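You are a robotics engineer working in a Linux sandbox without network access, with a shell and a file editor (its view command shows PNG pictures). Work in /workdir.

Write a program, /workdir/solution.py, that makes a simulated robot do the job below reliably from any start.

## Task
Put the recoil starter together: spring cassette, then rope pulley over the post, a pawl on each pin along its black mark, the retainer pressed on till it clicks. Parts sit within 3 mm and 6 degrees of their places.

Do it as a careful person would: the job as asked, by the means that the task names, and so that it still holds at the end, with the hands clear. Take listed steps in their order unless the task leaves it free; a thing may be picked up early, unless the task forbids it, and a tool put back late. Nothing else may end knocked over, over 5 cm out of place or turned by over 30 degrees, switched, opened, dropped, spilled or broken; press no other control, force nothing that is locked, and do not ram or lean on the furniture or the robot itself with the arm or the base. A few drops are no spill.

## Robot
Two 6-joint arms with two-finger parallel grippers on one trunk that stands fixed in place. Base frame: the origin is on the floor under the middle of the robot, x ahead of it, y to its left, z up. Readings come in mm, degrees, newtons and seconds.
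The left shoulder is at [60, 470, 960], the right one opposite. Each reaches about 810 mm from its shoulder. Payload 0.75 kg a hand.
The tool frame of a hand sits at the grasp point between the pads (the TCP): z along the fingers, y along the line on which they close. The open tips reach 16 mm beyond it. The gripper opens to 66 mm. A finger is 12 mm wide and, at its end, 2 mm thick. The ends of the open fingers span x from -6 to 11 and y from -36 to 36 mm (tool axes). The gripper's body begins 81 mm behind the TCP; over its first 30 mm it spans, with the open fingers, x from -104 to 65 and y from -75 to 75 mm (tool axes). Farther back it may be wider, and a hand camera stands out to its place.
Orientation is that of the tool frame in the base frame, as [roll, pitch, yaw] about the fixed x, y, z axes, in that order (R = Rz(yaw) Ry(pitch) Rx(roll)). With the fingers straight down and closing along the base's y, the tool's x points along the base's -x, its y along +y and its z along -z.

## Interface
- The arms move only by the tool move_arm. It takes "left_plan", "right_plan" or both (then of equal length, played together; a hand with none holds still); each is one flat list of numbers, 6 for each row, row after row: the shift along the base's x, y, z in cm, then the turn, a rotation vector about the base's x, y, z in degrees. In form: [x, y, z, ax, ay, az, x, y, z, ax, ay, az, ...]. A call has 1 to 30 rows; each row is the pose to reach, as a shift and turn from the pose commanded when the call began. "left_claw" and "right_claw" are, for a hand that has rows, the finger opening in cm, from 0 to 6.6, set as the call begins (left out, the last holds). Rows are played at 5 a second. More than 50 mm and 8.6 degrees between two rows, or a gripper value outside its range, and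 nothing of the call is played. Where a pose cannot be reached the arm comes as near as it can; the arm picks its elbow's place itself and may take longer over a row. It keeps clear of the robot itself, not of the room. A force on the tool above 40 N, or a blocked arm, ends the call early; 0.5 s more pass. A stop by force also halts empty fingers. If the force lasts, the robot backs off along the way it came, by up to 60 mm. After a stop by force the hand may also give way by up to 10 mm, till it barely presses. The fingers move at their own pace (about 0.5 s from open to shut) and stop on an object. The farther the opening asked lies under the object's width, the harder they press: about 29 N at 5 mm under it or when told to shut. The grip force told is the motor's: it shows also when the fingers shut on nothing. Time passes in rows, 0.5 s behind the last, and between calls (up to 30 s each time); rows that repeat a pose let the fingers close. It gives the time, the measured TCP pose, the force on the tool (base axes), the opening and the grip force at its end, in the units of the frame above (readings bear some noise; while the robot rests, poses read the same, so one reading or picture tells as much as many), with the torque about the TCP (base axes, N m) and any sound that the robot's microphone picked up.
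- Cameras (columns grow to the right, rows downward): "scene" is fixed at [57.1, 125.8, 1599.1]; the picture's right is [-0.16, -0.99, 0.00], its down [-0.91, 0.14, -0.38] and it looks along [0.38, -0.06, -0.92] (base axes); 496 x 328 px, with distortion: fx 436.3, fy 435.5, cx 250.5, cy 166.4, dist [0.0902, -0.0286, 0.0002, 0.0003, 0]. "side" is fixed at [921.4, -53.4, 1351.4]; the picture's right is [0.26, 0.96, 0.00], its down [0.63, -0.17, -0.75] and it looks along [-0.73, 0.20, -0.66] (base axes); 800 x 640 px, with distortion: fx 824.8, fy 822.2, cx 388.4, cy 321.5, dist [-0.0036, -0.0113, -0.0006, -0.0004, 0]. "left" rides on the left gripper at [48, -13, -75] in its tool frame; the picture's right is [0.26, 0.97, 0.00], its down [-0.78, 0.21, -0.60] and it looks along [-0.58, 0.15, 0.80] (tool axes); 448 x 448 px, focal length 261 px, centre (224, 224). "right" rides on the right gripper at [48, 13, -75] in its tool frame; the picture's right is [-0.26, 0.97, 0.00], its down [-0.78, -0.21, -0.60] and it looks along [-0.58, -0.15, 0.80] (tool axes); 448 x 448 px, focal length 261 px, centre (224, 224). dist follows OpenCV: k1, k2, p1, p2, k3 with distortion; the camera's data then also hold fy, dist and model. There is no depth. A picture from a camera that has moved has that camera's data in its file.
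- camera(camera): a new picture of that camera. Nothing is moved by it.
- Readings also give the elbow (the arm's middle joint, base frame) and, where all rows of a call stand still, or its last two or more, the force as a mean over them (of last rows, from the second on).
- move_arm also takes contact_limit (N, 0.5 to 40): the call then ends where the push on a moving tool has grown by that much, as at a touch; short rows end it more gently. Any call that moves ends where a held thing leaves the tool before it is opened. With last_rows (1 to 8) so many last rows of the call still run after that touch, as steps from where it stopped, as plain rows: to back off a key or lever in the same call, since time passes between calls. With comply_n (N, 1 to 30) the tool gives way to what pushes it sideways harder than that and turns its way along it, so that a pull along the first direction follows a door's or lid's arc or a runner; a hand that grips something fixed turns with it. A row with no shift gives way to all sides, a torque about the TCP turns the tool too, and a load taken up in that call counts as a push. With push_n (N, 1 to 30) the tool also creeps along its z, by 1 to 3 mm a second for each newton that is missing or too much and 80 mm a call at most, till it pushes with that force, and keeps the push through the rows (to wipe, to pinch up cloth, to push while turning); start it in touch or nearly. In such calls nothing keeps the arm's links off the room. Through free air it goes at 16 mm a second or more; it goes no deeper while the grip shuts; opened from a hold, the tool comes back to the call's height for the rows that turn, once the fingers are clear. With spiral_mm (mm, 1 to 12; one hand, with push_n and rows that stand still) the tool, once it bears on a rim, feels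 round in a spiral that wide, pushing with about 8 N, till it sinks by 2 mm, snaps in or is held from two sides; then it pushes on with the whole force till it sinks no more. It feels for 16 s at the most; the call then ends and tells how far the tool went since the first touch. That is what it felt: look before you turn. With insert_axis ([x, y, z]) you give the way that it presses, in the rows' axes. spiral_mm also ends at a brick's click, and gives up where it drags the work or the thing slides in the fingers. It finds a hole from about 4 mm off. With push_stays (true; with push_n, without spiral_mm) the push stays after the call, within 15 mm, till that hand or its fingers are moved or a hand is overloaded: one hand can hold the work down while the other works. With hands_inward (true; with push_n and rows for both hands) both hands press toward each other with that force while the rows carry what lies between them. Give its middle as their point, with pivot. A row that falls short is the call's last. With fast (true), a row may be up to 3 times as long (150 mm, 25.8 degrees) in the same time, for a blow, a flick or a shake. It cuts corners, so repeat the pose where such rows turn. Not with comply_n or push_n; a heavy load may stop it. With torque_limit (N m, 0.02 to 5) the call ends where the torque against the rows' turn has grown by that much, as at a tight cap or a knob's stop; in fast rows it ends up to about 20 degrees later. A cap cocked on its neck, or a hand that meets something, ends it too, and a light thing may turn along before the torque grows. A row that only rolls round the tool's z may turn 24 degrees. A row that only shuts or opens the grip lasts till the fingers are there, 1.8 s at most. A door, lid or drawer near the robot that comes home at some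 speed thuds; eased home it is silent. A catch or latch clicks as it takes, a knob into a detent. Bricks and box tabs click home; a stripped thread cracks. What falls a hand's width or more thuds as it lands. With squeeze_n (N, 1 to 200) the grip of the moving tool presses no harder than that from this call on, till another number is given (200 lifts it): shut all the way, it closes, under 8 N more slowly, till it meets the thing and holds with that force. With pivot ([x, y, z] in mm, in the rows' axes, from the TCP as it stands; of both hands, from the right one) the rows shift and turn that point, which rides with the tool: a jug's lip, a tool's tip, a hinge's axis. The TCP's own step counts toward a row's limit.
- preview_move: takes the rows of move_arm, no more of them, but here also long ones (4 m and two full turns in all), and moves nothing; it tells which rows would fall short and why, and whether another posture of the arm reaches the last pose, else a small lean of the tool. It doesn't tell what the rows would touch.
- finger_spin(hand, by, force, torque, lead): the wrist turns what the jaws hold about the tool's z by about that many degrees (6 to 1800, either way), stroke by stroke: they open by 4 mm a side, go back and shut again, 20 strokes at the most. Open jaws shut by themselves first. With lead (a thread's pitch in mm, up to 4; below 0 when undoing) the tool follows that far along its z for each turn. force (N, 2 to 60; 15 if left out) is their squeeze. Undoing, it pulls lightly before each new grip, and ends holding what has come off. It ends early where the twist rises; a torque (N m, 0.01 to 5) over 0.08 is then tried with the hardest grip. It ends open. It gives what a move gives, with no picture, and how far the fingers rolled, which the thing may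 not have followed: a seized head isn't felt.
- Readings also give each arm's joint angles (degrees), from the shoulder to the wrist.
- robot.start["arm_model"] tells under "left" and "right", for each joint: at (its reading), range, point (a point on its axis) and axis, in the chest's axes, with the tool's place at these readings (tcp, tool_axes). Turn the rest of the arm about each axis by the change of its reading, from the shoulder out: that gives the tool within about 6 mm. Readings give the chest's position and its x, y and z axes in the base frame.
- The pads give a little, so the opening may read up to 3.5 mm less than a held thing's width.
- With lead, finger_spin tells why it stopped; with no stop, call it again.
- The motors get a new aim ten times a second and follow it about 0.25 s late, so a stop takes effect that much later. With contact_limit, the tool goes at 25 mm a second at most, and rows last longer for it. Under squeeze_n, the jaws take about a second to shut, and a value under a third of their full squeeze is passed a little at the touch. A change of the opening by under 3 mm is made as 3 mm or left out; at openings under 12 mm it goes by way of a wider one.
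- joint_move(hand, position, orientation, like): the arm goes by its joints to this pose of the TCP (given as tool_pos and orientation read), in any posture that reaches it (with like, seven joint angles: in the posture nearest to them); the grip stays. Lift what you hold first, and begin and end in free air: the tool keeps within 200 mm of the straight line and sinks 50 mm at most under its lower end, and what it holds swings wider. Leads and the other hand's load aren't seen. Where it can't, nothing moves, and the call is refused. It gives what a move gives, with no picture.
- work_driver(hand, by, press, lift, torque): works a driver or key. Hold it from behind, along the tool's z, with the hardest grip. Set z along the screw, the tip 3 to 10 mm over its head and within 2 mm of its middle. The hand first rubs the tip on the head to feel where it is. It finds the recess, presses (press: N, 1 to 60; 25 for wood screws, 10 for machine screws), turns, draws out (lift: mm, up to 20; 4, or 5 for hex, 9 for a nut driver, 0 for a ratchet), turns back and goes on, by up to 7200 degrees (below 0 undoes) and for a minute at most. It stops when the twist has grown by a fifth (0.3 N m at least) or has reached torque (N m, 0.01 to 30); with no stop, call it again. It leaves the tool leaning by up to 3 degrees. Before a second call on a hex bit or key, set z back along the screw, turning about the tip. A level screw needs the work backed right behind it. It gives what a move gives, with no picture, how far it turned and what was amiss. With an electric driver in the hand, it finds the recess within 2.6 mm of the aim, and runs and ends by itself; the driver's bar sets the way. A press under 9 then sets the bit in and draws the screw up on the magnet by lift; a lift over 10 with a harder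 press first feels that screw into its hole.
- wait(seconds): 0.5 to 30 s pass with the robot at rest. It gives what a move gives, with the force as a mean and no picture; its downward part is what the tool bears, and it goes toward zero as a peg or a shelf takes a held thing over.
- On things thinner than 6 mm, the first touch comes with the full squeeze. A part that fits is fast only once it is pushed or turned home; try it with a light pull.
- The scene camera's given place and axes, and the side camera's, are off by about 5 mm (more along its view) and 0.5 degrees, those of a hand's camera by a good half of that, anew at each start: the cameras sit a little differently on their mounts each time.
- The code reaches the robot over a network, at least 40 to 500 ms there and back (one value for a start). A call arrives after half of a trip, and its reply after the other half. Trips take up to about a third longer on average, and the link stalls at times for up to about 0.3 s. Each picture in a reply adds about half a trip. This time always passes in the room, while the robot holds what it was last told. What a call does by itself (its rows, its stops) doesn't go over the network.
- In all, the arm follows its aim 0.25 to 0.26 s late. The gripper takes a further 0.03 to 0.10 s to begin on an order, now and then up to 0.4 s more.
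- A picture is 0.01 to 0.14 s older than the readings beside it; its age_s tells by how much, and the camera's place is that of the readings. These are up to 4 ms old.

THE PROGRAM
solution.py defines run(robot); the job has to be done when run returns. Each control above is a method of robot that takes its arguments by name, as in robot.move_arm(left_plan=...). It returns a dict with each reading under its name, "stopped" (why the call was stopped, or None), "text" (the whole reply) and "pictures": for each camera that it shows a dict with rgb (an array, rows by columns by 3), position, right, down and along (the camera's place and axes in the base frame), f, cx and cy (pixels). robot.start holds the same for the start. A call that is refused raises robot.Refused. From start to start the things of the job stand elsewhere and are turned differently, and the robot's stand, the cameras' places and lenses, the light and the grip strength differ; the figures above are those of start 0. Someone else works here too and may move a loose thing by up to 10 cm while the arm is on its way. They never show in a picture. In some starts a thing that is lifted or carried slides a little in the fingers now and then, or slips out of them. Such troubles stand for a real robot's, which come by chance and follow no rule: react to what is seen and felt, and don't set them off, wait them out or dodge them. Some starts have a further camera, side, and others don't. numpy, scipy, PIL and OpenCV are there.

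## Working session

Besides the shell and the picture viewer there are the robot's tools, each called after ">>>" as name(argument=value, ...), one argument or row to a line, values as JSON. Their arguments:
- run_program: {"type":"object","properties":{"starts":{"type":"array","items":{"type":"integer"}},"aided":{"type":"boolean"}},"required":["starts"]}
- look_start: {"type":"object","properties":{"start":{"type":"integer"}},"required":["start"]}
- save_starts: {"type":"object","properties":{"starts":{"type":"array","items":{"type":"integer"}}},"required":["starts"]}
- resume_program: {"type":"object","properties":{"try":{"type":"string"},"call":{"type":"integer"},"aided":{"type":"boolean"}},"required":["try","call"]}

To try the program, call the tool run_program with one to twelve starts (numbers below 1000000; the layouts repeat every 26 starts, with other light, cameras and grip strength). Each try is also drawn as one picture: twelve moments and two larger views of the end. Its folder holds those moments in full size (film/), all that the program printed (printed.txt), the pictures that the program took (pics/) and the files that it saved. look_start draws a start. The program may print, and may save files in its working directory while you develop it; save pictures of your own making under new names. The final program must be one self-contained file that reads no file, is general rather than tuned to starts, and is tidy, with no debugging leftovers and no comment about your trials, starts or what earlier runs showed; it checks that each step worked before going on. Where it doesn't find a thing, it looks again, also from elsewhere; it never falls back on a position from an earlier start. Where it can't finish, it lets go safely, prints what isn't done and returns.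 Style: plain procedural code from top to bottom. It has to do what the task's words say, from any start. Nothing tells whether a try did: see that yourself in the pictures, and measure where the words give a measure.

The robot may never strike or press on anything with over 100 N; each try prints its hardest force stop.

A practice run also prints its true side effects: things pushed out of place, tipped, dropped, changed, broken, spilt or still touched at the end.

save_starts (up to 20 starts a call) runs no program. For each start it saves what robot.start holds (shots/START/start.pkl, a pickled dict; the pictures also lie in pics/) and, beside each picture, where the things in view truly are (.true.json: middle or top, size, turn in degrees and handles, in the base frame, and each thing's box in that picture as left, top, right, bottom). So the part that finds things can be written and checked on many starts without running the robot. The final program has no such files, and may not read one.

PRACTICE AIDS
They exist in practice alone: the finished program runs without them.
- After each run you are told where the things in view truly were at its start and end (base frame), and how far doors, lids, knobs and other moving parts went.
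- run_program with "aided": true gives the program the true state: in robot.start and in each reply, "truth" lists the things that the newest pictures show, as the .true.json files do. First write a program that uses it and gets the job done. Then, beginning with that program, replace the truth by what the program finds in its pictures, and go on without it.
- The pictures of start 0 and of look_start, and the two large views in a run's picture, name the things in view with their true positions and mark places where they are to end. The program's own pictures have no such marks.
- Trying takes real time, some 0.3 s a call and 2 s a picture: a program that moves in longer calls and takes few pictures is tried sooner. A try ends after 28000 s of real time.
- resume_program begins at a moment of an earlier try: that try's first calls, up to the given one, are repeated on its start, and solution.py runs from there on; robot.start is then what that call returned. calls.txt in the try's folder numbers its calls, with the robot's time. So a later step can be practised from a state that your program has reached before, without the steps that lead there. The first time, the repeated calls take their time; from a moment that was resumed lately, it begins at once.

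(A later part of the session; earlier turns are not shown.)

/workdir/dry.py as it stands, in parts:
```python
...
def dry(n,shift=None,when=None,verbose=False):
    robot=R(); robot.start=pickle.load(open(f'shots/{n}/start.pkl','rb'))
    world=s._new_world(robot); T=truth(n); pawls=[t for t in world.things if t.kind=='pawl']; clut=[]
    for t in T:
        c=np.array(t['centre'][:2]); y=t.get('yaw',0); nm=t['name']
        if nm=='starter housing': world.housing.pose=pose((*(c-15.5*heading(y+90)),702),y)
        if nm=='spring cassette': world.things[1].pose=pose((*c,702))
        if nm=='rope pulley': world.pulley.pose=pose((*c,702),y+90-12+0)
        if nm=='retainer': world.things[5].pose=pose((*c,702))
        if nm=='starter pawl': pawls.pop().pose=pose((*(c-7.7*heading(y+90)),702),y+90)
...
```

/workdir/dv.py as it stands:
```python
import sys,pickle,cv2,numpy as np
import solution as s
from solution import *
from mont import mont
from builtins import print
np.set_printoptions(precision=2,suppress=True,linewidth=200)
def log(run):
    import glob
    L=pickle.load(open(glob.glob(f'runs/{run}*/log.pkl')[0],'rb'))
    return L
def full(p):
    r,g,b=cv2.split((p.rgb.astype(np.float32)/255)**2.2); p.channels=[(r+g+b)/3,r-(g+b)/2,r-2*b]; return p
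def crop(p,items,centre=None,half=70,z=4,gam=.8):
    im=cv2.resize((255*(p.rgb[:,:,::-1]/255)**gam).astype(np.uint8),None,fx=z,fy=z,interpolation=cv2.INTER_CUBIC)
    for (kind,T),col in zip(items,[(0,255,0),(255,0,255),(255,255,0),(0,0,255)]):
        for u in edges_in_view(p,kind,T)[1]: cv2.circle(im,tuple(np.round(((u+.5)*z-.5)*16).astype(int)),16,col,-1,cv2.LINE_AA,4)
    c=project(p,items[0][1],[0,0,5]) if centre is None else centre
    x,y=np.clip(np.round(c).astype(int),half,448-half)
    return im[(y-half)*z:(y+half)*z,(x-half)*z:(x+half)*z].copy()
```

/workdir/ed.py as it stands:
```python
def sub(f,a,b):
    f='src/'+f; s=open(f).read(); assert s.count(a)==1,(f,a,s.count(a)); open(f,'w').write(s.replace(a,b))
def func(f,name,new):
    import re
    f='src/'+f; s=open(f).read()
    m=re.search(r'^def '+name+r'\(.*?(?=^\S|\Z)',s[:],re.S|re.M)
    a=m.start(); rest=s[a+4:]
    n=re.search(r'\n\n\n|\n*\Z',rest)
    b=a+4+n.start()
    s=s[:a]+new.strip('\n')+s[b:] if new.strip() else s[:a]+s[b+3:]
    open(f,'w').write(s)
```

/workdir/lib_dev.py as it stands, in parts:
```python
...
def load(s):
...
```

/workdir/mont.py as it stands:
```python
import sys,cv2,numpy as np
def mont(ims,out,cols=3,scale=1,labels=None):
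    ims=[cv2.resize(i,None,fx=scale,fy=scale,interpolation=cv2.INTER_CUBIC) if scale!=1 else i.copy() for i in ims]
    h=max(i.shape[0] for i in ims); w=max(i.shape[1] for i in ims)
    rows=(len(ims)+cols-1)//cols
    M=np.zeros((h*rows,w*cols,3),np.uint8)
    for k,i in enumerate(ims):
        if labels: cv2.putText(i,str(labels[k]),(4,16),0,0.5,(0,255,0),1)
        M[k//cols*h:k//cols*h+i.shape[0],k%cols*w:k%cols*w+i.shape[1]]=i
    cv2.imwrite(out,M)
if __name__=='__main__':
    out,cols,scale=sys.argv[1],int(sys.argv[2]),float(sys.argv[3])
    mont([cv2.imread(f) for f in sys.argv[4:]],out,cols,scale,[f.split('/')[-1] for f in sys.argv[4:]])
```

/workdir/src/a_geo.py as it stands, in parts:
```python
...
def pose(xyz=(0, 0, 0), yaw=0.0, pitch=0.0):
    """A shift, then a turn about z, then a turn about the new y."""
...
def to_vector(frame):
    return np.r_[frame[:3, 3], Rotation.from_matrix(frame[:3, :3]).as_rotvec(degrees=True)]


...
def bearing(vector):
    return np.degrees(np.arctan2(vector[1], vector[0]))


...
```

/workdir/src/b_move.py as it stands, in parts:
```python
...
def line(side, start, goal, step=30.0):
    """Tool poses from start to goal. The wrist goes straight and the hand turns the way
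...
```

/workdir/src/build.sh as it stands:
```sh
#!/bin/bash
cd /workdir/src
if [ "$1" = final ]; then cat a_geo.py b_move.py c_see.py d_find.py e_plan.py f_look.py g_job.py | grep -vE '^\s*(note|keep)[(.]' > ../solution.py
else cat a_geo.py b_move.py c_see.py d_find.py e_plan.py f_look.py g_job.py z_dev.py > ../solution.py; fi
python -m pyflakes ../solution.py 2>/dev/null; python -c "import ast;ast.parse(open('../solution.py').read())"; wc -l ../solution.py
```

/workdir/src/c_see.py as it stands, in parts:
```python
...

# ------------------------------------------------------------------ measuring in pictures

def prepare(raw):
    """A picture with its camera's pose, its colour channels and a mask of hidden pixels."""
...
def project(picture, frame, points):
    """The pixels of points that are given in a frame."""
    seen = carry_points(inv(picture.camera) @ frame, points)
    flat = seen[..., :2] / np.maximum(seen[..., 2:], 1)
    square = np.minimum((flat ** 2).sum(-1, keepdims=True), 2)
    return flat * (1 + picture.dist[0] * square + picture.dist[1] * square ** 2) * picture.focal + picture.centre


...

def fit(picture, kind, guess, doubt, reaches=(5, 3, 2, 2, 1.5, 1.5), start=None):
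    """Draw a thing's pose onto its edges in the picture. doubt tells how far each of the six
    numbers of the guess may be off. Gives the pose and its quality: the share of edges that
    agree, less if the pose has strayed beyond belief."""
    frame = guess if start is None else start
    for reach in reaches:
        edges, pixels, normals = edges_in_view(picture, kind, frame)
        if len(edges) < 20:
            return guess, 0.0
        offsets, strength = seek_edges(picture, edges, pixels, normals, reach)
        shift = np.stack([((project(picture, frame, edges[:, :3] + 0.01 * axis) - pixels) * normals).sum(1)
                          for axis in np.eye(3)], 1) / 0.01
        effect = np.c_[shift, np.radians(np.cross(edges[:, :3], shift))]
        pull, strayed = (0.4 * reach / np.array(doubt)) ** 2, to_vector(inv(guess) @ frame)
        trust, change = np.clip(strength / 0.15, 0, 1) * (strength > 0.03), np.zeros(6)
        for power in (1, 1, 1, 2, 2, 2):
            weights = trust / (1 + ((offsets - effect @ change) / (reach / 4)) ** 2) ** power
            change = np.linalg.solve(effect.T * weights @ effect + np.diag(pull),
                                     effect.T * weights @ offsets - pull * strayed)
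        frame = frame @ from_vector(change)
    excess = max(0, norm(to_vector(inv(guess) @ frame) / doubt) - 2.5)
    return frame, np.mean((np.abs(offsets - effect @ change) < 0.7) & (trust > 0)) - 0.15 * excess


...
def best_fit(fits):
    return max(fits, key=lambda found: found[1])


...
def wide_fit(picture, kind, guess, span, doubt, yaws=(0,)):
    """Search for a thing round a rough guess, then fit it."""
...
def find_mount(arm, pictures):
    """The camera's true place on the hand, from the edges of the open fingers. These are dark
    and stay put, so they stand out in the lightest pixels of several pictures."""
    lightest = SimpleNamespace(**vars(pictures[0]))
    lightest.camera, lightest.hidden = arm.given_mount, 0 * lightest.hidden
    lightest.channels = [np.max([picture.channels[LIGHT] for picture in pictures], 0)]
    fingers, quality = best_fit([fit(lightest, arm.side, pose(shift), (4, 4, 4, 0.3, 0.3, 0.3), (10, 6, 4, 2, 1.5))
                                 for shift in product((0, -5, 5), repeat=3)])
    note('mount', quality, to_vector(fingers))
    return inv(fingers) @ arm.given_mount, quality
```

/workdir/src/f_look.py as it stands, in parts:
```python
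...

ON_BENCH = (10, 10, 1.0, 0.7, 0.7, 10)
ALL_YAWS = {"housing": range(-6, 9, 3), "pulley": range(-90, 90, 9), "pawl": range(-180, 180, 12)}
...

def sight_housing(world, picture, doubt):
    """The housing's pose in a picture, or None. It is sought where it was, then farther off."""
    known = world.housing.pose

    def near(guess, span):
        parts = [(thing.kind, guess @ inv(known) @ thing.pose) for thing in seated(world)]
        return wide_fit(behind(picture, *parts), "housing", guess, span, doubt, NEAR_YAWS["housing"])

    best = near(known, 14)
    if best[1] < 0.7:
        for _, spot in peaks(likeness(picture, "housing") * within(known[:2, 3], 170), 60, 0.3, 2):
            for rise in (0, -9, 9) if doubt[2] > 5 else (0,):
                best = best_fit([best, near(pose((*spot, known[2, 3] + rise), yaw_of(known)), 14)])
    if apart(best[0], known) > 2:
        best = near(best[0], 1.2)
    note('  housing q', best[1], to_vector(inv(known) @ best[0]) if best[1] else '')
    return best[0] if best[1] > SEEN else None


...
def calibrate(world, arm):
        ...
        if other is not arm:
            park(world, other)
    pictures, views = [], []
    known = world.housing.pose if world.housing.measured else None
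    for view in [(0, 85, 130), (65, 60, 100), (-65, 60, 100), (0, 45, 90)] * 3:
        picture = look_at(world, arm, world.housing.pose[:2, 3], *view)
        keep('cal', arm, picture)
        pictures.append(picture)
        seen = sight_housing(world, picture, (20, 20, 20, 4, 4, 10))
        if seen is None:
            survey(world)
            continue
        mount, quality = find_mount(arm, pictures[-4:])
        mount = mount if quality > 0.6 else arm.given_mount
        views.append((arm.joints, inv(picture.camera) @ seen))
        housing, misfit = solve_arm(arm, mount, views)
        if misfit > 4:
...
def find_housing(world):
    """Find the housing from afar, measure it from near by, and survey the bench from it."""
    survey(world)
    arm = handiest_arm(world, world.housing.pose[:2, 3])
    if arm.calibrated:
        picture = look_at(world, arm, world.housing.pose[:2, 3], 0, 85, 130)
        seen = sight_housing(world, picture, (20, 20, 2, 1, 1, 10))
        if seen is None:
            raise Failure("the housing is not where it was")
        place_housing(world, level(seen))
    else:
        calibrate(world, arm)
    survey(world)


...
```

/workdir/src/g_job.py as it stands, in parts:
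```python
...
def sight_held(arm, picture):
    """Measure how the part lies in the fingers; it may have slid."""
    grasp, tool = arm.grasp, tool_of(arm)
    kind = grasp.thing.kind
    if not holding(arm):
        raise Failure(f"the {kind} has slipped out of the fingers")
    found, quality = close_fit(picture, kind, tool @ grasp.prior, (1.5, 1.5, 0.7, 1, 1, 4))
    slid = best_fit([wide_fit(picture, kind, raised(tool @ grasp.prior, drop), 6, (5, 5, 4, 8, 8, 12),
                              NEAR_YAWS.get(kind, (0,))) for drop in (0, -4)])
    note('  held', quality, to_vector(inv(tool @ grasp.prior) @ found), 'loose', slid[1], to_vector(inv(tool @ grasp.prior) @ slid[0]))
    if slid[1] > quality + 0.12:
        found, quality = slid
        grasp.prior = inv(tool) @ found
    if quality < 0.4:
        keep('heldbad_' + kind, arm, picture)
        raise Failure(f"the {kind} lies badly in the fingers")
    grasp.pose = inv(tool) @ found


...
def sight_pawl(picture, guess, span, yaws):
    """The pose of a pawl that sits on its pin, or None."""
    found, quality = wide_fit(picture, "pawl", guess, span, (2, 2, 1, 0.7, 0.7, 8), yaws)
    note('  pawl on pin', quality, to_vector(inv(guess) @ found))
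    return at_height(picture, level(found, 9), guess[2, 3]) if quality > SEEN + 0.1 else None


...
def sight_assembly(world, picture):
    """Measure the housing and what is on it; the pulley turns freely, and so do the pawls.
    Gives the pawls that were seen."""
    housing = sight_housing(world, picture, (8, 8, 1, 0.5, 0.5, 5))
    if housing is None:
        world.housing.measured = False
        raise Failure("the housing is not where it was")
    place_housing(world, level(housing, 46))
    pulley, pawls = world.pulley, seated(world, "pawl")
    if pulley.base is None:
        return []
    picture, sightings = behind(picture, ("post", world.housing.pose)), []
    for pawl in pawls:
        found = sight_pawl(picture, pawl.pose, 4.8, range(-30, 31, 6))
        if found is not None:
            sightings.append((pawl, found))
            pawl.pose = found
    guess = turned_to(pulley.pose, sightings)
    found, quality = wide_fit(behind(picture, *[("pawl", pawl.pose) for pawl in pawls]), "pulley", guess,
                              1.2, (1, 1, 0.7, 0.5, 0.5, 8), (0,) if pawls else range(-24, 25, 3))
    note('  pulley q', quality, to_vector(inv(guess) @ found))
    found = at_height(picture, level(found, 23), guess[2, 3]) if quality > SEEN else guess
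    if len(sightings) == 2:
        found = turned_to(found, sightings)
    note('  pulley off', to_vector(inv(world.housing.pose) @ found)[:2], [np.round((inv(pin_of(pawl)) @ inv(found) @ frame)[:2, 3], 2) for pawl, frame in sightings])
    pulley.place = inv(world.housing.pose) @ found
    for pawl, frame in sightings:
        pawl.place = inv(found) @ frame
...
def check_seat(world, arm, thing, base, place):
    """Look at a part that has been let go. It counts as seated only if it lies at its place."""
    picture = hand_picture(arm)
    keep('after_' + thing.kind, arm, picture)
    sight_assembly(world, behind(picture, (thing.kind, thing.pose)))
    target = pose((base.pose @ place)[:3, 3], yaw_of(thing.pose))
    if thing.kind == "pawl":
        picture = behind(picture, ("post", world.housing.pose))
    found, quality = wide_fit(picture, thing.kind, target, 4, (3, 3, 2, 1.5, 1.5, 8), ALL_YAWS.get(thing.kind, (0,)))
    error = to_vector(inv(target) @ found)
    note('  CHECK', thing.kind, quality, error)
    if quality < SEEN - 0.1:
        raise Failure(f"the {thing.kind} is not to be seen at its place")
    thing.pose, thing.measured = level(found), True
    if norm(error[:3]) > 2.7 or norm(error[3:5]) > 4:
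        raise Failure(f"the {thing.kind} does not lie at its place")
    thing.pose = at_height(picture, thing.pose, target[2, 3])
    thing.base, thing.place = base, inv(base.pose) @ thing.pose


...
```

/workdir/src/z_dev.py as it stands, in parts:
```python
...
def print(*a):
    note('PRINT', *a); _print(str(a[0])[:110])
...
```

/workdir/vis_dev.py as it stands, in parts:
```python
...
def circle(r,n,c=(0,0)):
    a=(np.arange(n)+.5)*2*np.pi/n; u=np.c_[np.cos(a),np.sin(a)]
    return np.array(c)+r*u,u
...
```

View /workdir/pics/m.png

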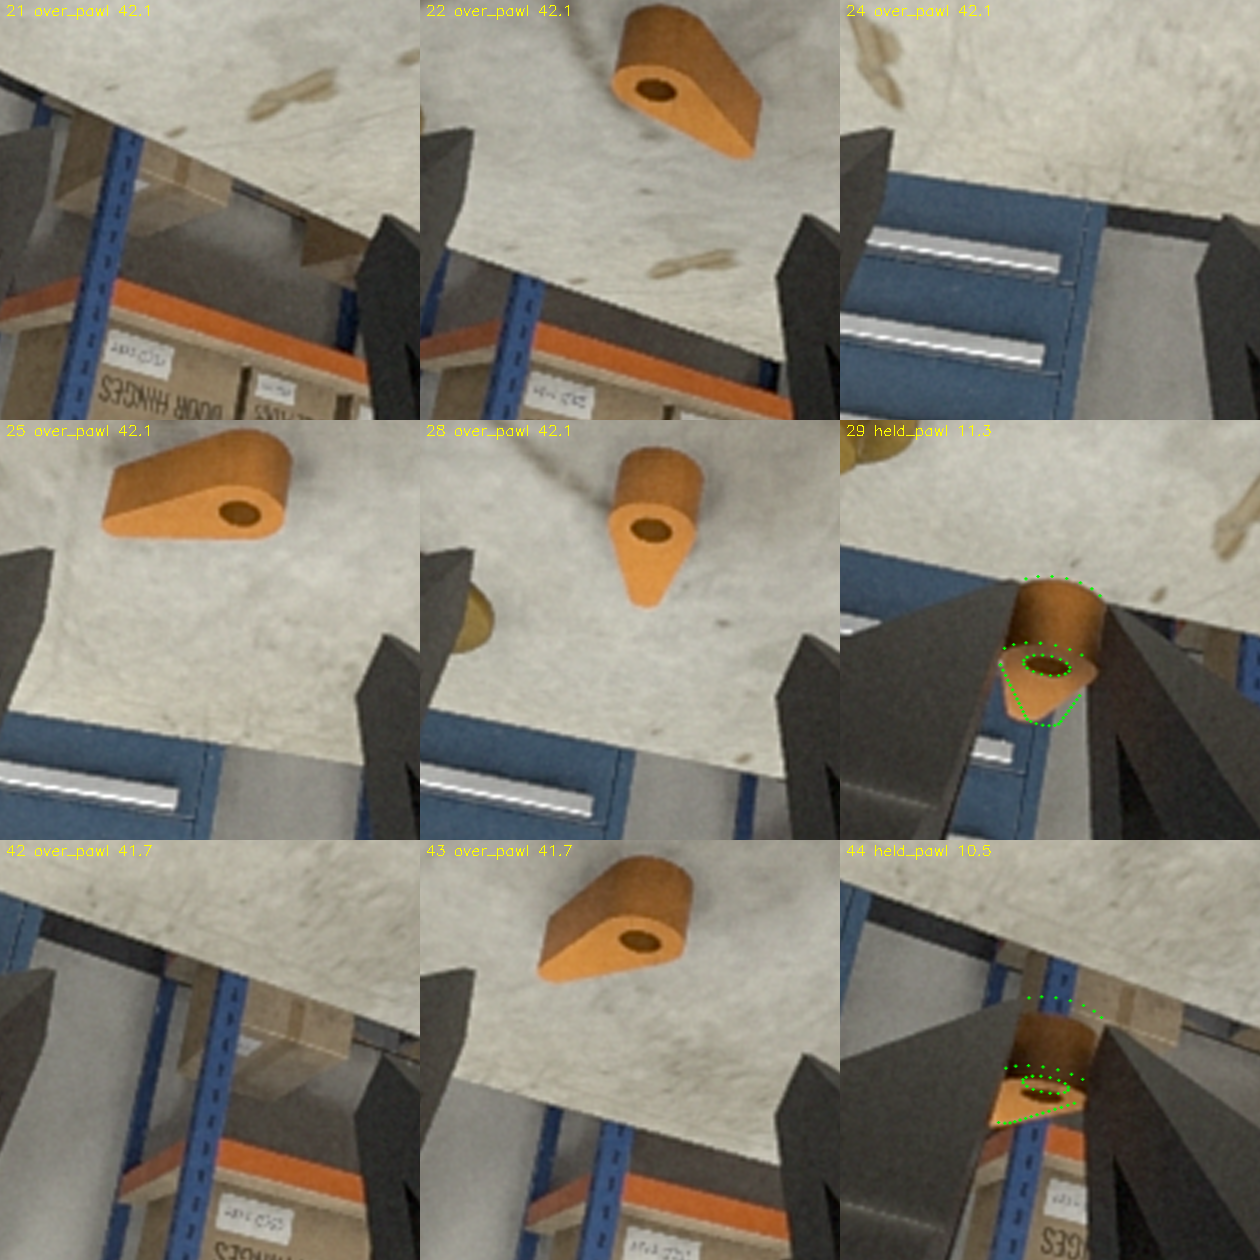

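```bash
cd /workdir && cat > t_b.py <<'EOF'
from dv import *
ims=[]
for n in eval(sys.argv[1]):
    st=pickle.load(open(f'shots/{n}/start.pkl','rb'))
    p=prepare(st['pictures']['scene'])
    X,Y=np.meshgrid(np.arange(800,80,-3.),np.arange(600,-480,-3.),indexing='ij')
    px=project(p,np.eye(4),np.dstack([X,Y,0*X+702])).astype(np.float32)
    im=cv2.remap(p.rgb[:,:,::-1].copy(),px,None,cv2.INTER_LINEAR)
    for x in range(200,800,100): cv2.line(im,(0,(800-x)//3),(6,(800-x)//3),(0,255,255))
    cv2.circle(im,((600-0)//3,(800-380)//3),3,(0,255,0),-1)
    cv2.putText(im,str(n),(5,15),0,.5,(0,255,255),1); ims.append(im)
mont(ims,'pics/m.png',4)
EOF
python t_b.py 'range(0,20)'
```

```text
(no output)
```

View /workdir/pics/m.png

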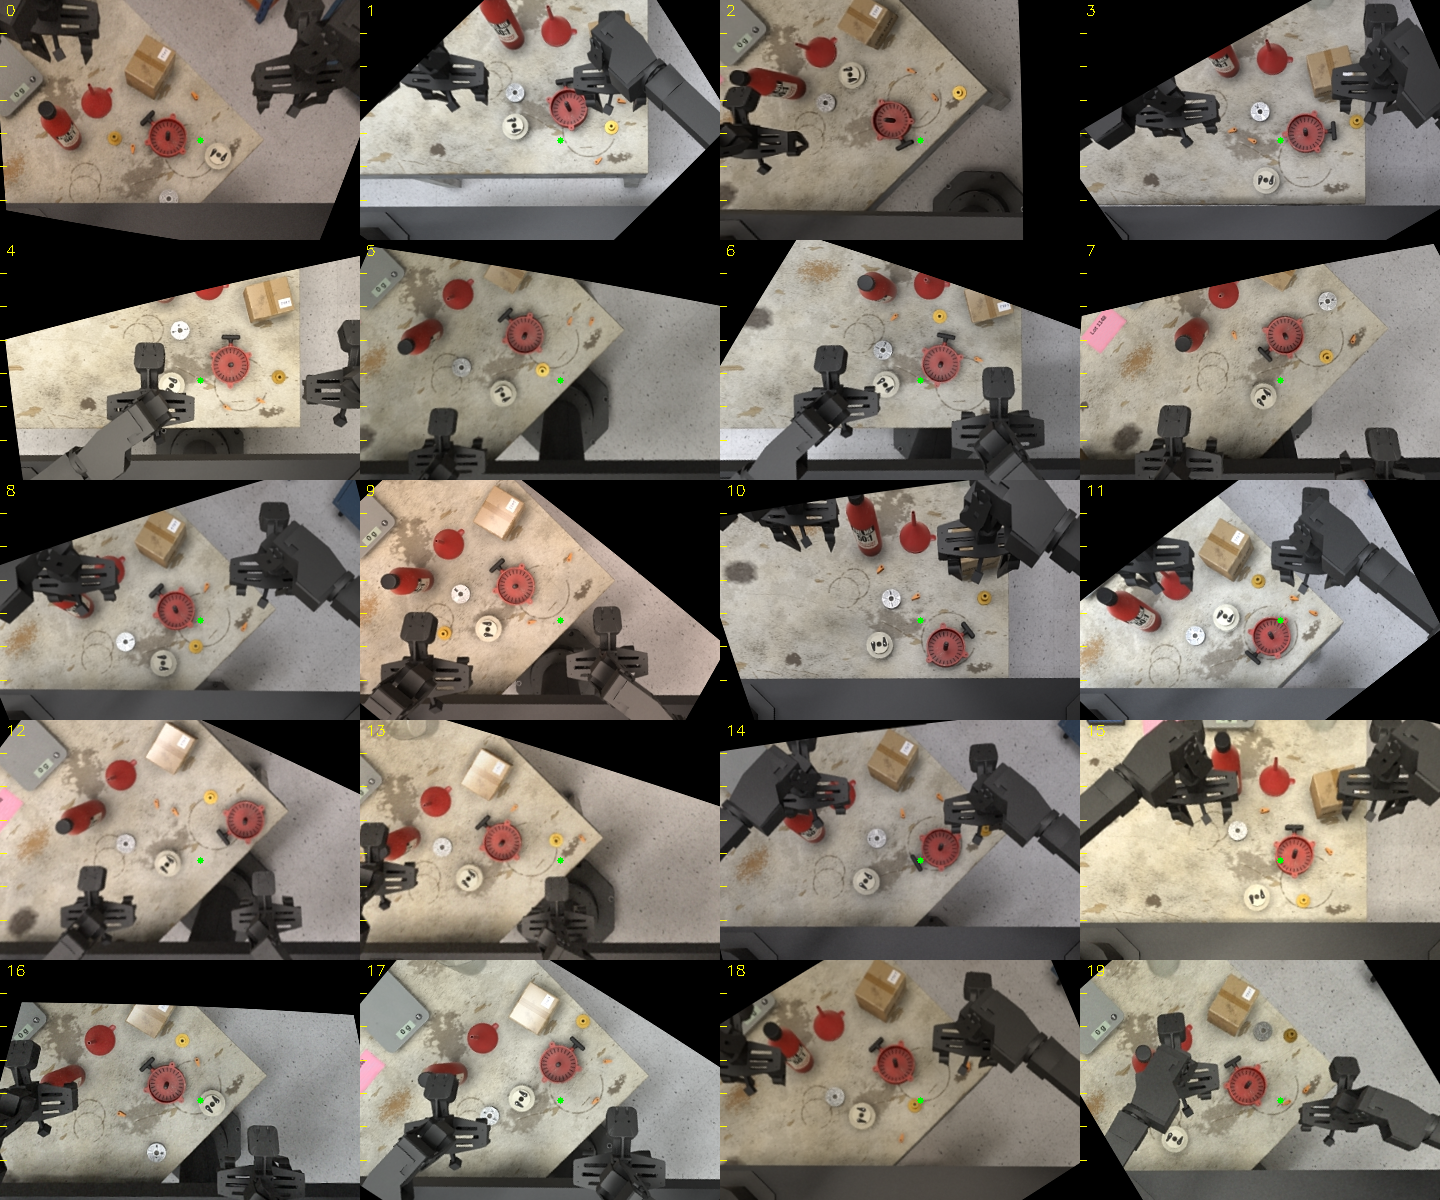

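```bash
cd /workdir && cp -r src src_bak3 && python - <<'EOF'
from ed import *
sub('c_see.py','''def fit(picture, kind, guess, doubt, reaches=(5, 3, 2, 2, 1.5, 1.5), start=None):
    """Draw a thing's pose onto its edges in the picture. doubt tells how far each of the six
    numbers of the guess may be off. Gives the pose and its quality: the share of edges that
    agree, less if the pose has strayed beyond belief."""
''','''def doubts(*spreads, yaw=0):
    """How far a guess may be off along and round three axes, which are its own turned by yaw,
    as the matrix that measures an error in these units."""
    return np.kron(np.eye(2), pose(yaw=-yaw)[:3, :3]) / np.array(spreads)[:, None]


def fit(picture, kind, guess, doubt, reaches=(5, 3, 2, 2, 1.5, 1.5), start=None):
    """Draw a thing's pose onto its edges in the picture. Gives the pose and its quality:
    the share of edges that agree, less if the pose has strayed from the guess beyond doubt."""
''')
sub('c_see.py','pull, strayed = (0.4 * reach / np.array(doubt)) ** 2, to_vector','pull, strayed = (0.4 * reach) ** 2 * doubt.T @ doubt, to_vector')
sub('c_see.py','''            change = np.linalg.solve(effect.T * weights @ effect + np.diag(pull),
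                                     effect.T * weights @ offsets - pull * strayed)
''','''            change = np.linalg.solve(effect.T * weights @ effect + pull, effect.T * weights @ offsets - pull @ strayed)
''')
sub('c_see.py','norm(to_vector(inv(guess) @ frame) / doubt) - 2.5','norm(doubt @ to_vector(inv(guess) @ frame)) - 2.5')
sub('c_see.py','''    fingers, quality = best_fit([fit(lightest, arm.side, pose(shift), (4, 4, 4, 0.3, 0.3, 0.3), (10, 6, 4, 2, 1.5))
''','''    doubt = doubts(4, 4, 4, 0.3, 0.3, 0.3)
    fingers, quality = best_fit([fit(lightest, arm.side, pose(shift), doubt, (10, 6, 4, 2, 1.5))
''')
sub('f_look.py','ON_BENCH = (10, 10, 1.0, 0.7, 0.7, 10)','ON_BENCH = doubts(10, 10, 1.0, 0.7, 0.7, 10)')
sub('f_look.py','def sight_housing(world, picture, doubt):','def sight_housing(world, picture, doubt, rises=(0,)):')
sub('f_look.py','for rise in (0, -9, 9) if doubt[2] > 5 else (0,):','for rise in rises:')
sub('f_look.py','picture, (20, 20, 20, 4, 4, 10))','picture, doubts(20, 20, 20, 4, 4, 10), (0, -9, 9))')
sub('f_look.py','picture, (20, 20, 2, 1, 1, 10))','picture, doubts(20, 20, 2, 1, 1, 10))')
sub('g_job.py','span, (2, 2, 1, 0.7, 0.7, 8), yaws','span, doubts(2, 2, 1, 0.7, 0.7, 8), yaws')
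sub('g_job.py','picture, (8, 8, 1, 0.5, 0.5, 5))','picture, doubts(8, 8, 1, 0.5, 0.5, 5))')
sub('g_job.py','1.2, (1, 1, 0.7, 0.5, 0.5, 8), (0,)','1.2, doubts(1, 1, 0.7, 0.5, 0.5, 8), (0,)')
sub('g_job.py','''    found, quality = wide_fit(picture, thing.kind, target, 4, (3, 3, 2, 1.5, 1.5, 8), ALL_YAWS.get(thing.kind, (0,)))
''','''    found, quality = wide_fit(picture, thing.kind, target, 4, doubts(3, 3, 2, 1.5, 1.5, 8),
                              ALL_YAWS.get(thing.kind, (0,)))
''')
sub('g_job.py','tool @ grasp.prior, (1.5, 1.5, 0.7, 1, 1, 4))','tool @ grasp.prior, doubts(1.5, 1.5, 0.7, 1, 1, 4))')
sub('g_job.py','drop), 6, (5, 5, 4, 8, 8, 12),','drop), 6, doubts(5, 5, 4, 8, 8, 12),')
EOF
src/build.sh; cat > t_h.py <<'EOF'
from dv import *
import glob
def variants(p,kind,tool,prior):
    guess=tool@prior; yaw=bearing(prior[1,:2])-90
    spin=12 if kind=='pulley' else 3
    out=[]
    starts=[guess@pose(yaw=yaw)@pose((x,0,0))@pose(yaw=-yaw) for x in (0,-2,2)]
    out.append(best_fit([fit(p,kind,guess,doubts(2.5,.6,.7,1,1,spin,yaw=yaw),start=st) for st in starts]))
    starts=[guess@pose(yaw=yaw)@pose((x,0,z))@pose(yaw=-yaw) for x in (0,-3,3) for z in (0,-3,3)]
    out.append(best_fit([fit(p,kind,guess,doubts(4,.6,3,1,6,spin,yaw=yaw),start=st) for st in starts]))
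    return [(q,to_vector(inv(guess@pose(yaw=yaw))@f@pose(yaw=yaw))) for f,q in out]
for run in sys.argv[2:]:
    L=log(run); first=None
    for i,e in enumerate(L):
        name,side,p,tool,op,prior=e[:6]
        if name.split('_')[0] not in('held','aim') or sys.argv[1] not in name: continue
        if name.startswith('held'): first=prior; print()
        if first is None: first=prior
        r=variants(full(p),name.split('_')[1],tool,first)
        print(run[-2:],i,name[:4],op,*[f'{q:.2f} {np.round(v,1)}' for q,v in r])
EOF
python t_h.py pawl 032_start74 030_start99 032_start54 030_start64 | tr -s ' '
```

```text
1709 ../solution.py

74 24 held 11.2 0.75 [ 0.5 0.7 1.1 -0.9 -0.4 3. ] 0.87 [-0.5 0.6 2.8 -0.1 -0. 3.6]

74 29 held 11.2 0.79 [ 1.5 0.6 0.8 0.2 0.1 -0.2] 0.81 [ 1.2 0.5 1.5 0.4 0.6 -0. ]
74 30 aim_ 11.2 0.75 [ 1.5 0.5 0.9 -0. -0.1 -0.6] 0.73 [ 1.2 0.5 1.6 -0.1 0.2 -0.3]
74 31 aim_ 11.2 0.79 [ 1.6 0.6 0.9 0.1 -0.1 -0. ] 0.77 [ 1.3 0.5 1.4 -0.1 0.2 0.1]
74 32 aim_ 11.2 0.92 [ 1.7 0.6 0.7 -0. -0.3 -0.3] 0.96 [ 1.2 0.5 1.6 0.3 0. -0. ]
74 33 aim_ 11.2 0.58 [ 1.7 0.7 0.7 -0.6 -0.1 0.6] 0.88 [ 1.7 0.5 2.6 0.2 -6.8 0.5]
74 34 aim_ 11.2 0.53 [ 1.4 0.6 0.4 -0.4 0. 0. ] 0.86 [ 0.7 0.3 3.6 0.3 -4.7 -0.5]
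74 35 aim_ 11.2 0.62 [ 0.9 0.7 0.2 -0.3 0.1 -0.8] 0.75 [ 1. 0.5 3.7 0.1 -7.9 0.1]
74 36 aim_ 11.2 0.59 [-0.4 0.5 -0.1 0.2 0. 1.6] 0.95 [ 1.4 0.4 3.9 -0.4 -12. 1.1]
74 37 aim_ 11.2 0.52 [ 1. 0.8 0.2 -0.9 -0.2 1. ] 0.79 [ 0.9 0.6 3.4 0.3 -6.8 1.1]
74 38 aim_ 11.2 0.54 [ 1.9 1.1 0.3 -0.3 -0.1 0.2] 0.78 [-0.6 0.3 5. 0.2 -3. 0.3]
74 39 aim_ 11.2 0.64 [-0.2 0.3 -0.2 -0.2 -0. 0.2] 0.84 [ 1.9 0.6 3. -0.1 -11.8 -0.1]
74 40 aim_ 11.2 0.53 [ 0.5 0.5 0.2 -0.1 0.1 -2.7] 0.71 [-0.1 0.3 4.7 0.2 -5.2 -1.4]
74 41 aim_ 11.2 0.56 [ 1.7 0.9 0.6 -0.8 -0.1 1.1] 0.73 [ 1.9 0.8 2.2 -0.1 -8.3 0.8]
74 42 aim_ 11.2 0.57 [-0.3 0.4 -0.1 0.4 0.1 0.8] 0.69 [ 1.9 0.7 2.1 -0.2 -7.6 0.6]

74 48 held 11.2 0.92 [-1.9 0.3 0. -0. 0.2 2.5] 0.91 [-2.1 0.3 0.1 0. 0.3 2.5]

74 53 held 11.0 0.84 [ 1.9 0.6 0.9 -0.1 -0.4 -1.1] 0.84 [ 1.1 0.3 2.4 -0.3 0.8 -1. ]
74 54 aim_ 11.0 0.93 [ 1.8 0.6 1.1 -0.1 -0.3 -1.1] 0.97 [ 1.4 0.5 1.8 -0.3 0.1 -1.2]
74 55 aim_ 11.0 0.98 [ 1.8 0.6 1.1 -0.1 -0.3 -1.1] 1.00 [ 1.4 0.5 1.8 -0.2 0.1 -1.1]
74 56 aim_ 11.0 0.98 [ 1.8 0.6 1.2 -0.1 -0.4 -0.8] 1.00 [ 1.4 0.4 2. -0.2 0. -0.9]
74 57 aim_ 11.0 0.98 [ 1.8 0.6 1.1 -0.1 -0.3 -0.8] 1.00 [ 1.4 0.4 1.9 -0.3 0.1 -1. ]
74 58 aim_ 11.0 0.97 [ 1.8 0.6 1.1 -0.1 -0.3 -0.8] 1.00 [ 1.4 0.5 2. -0.2 -0.1 -1.2]

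99 24 held 11.2 0.39 [-1.5 0.1 0. 0.1 -0.1 1.3] 0.53 [ 4.1 0.4 -0.1 0. -1.2 3.1]

99 29 held 11.2 0.90 [ 3.1 0.3 0.9 0.1 -0.4 -2.6] 0.93 [ 2.4 0.1 2. -0.2 0.5 -2.5]
99 30 aim_ 11.2 0.83 [ 3. 0.3 0.7 -0.2 0.1 -2.5] 0.80 [ 2.6 0.1 1.6 -0.2 0.4 -2.5]
99 31 aim_ 11.2 0.98 [ 3. 0.3 1. 0.1 -0.4 -2.5] 0.98 [ 2.6 0.1 1.6 -0.1 -0.1 -2.5]
99 32 aim_ 11.2 0.97 [ 3. 0.3 0.9 0.2 -0.4 -2.5] 0.97 [ 2.6 0.2 1.6 -0. -0. -2.5]

99 41 held 11.2 0.80 [ 0.9 0. 0.2 -0.1 0.3 4.4] 0.82 [ 0.6 -0. 0.4 -0.1 0.6 4.5]

99 46 held 11.0 0.88 [-0. 0.2 0.3 0.1 0.1 -0.8] 0.88 [-0.1 0.1 0.5 0.1 0.4 -0.8]
99 47 aim_ 11.0 0.86 [ 0.1 0.3 0.2 0.5 -0. -0.9] 0.86 [ 0. 0.3 0.2 0.5 -0. -0.9]
99 48 aim_ 11.0 0.80 [ 0.1 0.2 0.2 0.3 -0.1 -0.7] 0.80 [ 0.1 0.2 0.2 0.2 -0.2 -0.7]
99 49 aim_ 11.0 0.86 [ 0.1 0.2 0.2 0.4 -0.1 -0.6] 0.86 [ 0.1 0.2 0.2 0.3 -0.4 -0.7]

54 29 held 11.3 0.89 [ 0.2 0.2 -0. -0.5 1.2 -8.4] 0.94 [-0.1 0.2 0.1 -0.2 1.6 -8.5]

54 34 held 10.9 0.82 [ 0.7 0.5 1.2 -0.7 -0.2 -0.2] 0.90 [ 0.2 0.4 2.2 -0.2 0.2 0. ]
54 35 aim_ 10.9 0.65 [ 1.1 0.7 0.5 -0.1 -0. -0.7] 0.76 [ 0.1 0.4 2.3 -0. 0.3 -0.1]
54 36 aim_ 10.9 0.80 [ 0.8 0.5 1. -0.6 -0.3 0.1] 0.92 [ 0.2 0.4 2.3 -0. 0.2 0.3]
54 37 aim_ 10.9 0.73 [ 0.9 0.6 0.7 -0.2 -0.2 -0.2] 0.84 [ 0.2 0.5 2. -0. 0.3 0.2]
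54 38 aim_ 10.9 0.88 [ 0.7 0.4 1.1 -0.8 -0.2 0.2] 0.92 [ 0.2 0.4 2. -0.4 0.3 0.4]

54 44 held 10.5 0.96 [ 3.1 0.2 0.4 -0.5 1.5 -4.7] 0.98 [ 2.6 0.1 0.5 -0.4 2.5 -2.7]

64 32 held 11.3 0.96 [-4.6 0.1 0.1 -0.7 -0.6 -4. ] 0.99 [-4.7 0. 0.2 -0.7 -0.7 -4. ]

64 37 held 11.3 0.98 [ 0.7 -0.5 0.5 0.2 0.2 -0.1] 0.98 [ 0.3 -0.4 1. 0.2 0.6 -0.2]
64 38 aim_ 11.3 0.98 [ 0.8 -0.6 0.5 0.1 0.1 -0.1] 0.98 [ 0.3 -0.4 1. 0.2 0.6 -0.2]
64 39 aim_ 11.3 0.94 [ 0.9 -0.6 0.4 0.2 0.1 -0. ] 0.94 [ 0.7 -0.5 0.6 0.2 0.3 -0.1]
64 40 aim_ 11.3 0.85 [ 0.9 -0.6 0.4 0.2 0. 0. ] 0.85 [ 0.5 -0.5 0.9 0.2 0.4 -0. ]
64 41 aim_ 11.3 0.88 [ 0.9 -0.5 0.4 0.3 0.2 -0. ] 0.88 [ 0.5 -0.5 0.8 0.3 0.6 -0.1]

64 47 held 11.0 0.95 [-0.1 0.1 0.7 -0.2 -0.5 -0.1] 0.98 [-0.4 0.1 1. -0.2 -0.4 -0.1]

64 52 held 11.0 0.97 [ 0.7 -0.3 0.3 1. 0.4 -0.1] 0.97 [ 0.4 -0.3 0.5 0.7 1.2 -0.4]
64 53 aim_ 11.0 0.92 [ 0.8 -0.4 0.1 0.8 0.5 -0.1] 0.95 [ 0.5 -0.4 0.3 0.3 1.5 -0.6]
64 54 aim_ 11.0 0.97 [ 0.9 -0.4 0.1 0.6 0.2 -0. ] 0.97 [ 0.8 -0.4 0.2 0.5 0.4 -0.2]
64 55 aim_ 11.0 0.92 [ 1. -0.4 0. 0.6 0.1 -0.1] 0.92 [ 1. -0.4 0.1 0.5 0.2 -0.1]
64 56 aim_ 11.0 0.89 [ 1. -0.5 0. 0.4 -0.2 0.3] 0.91 [ 1.1 -0.5 -0.1 0.5 -0.4 0.3]
```

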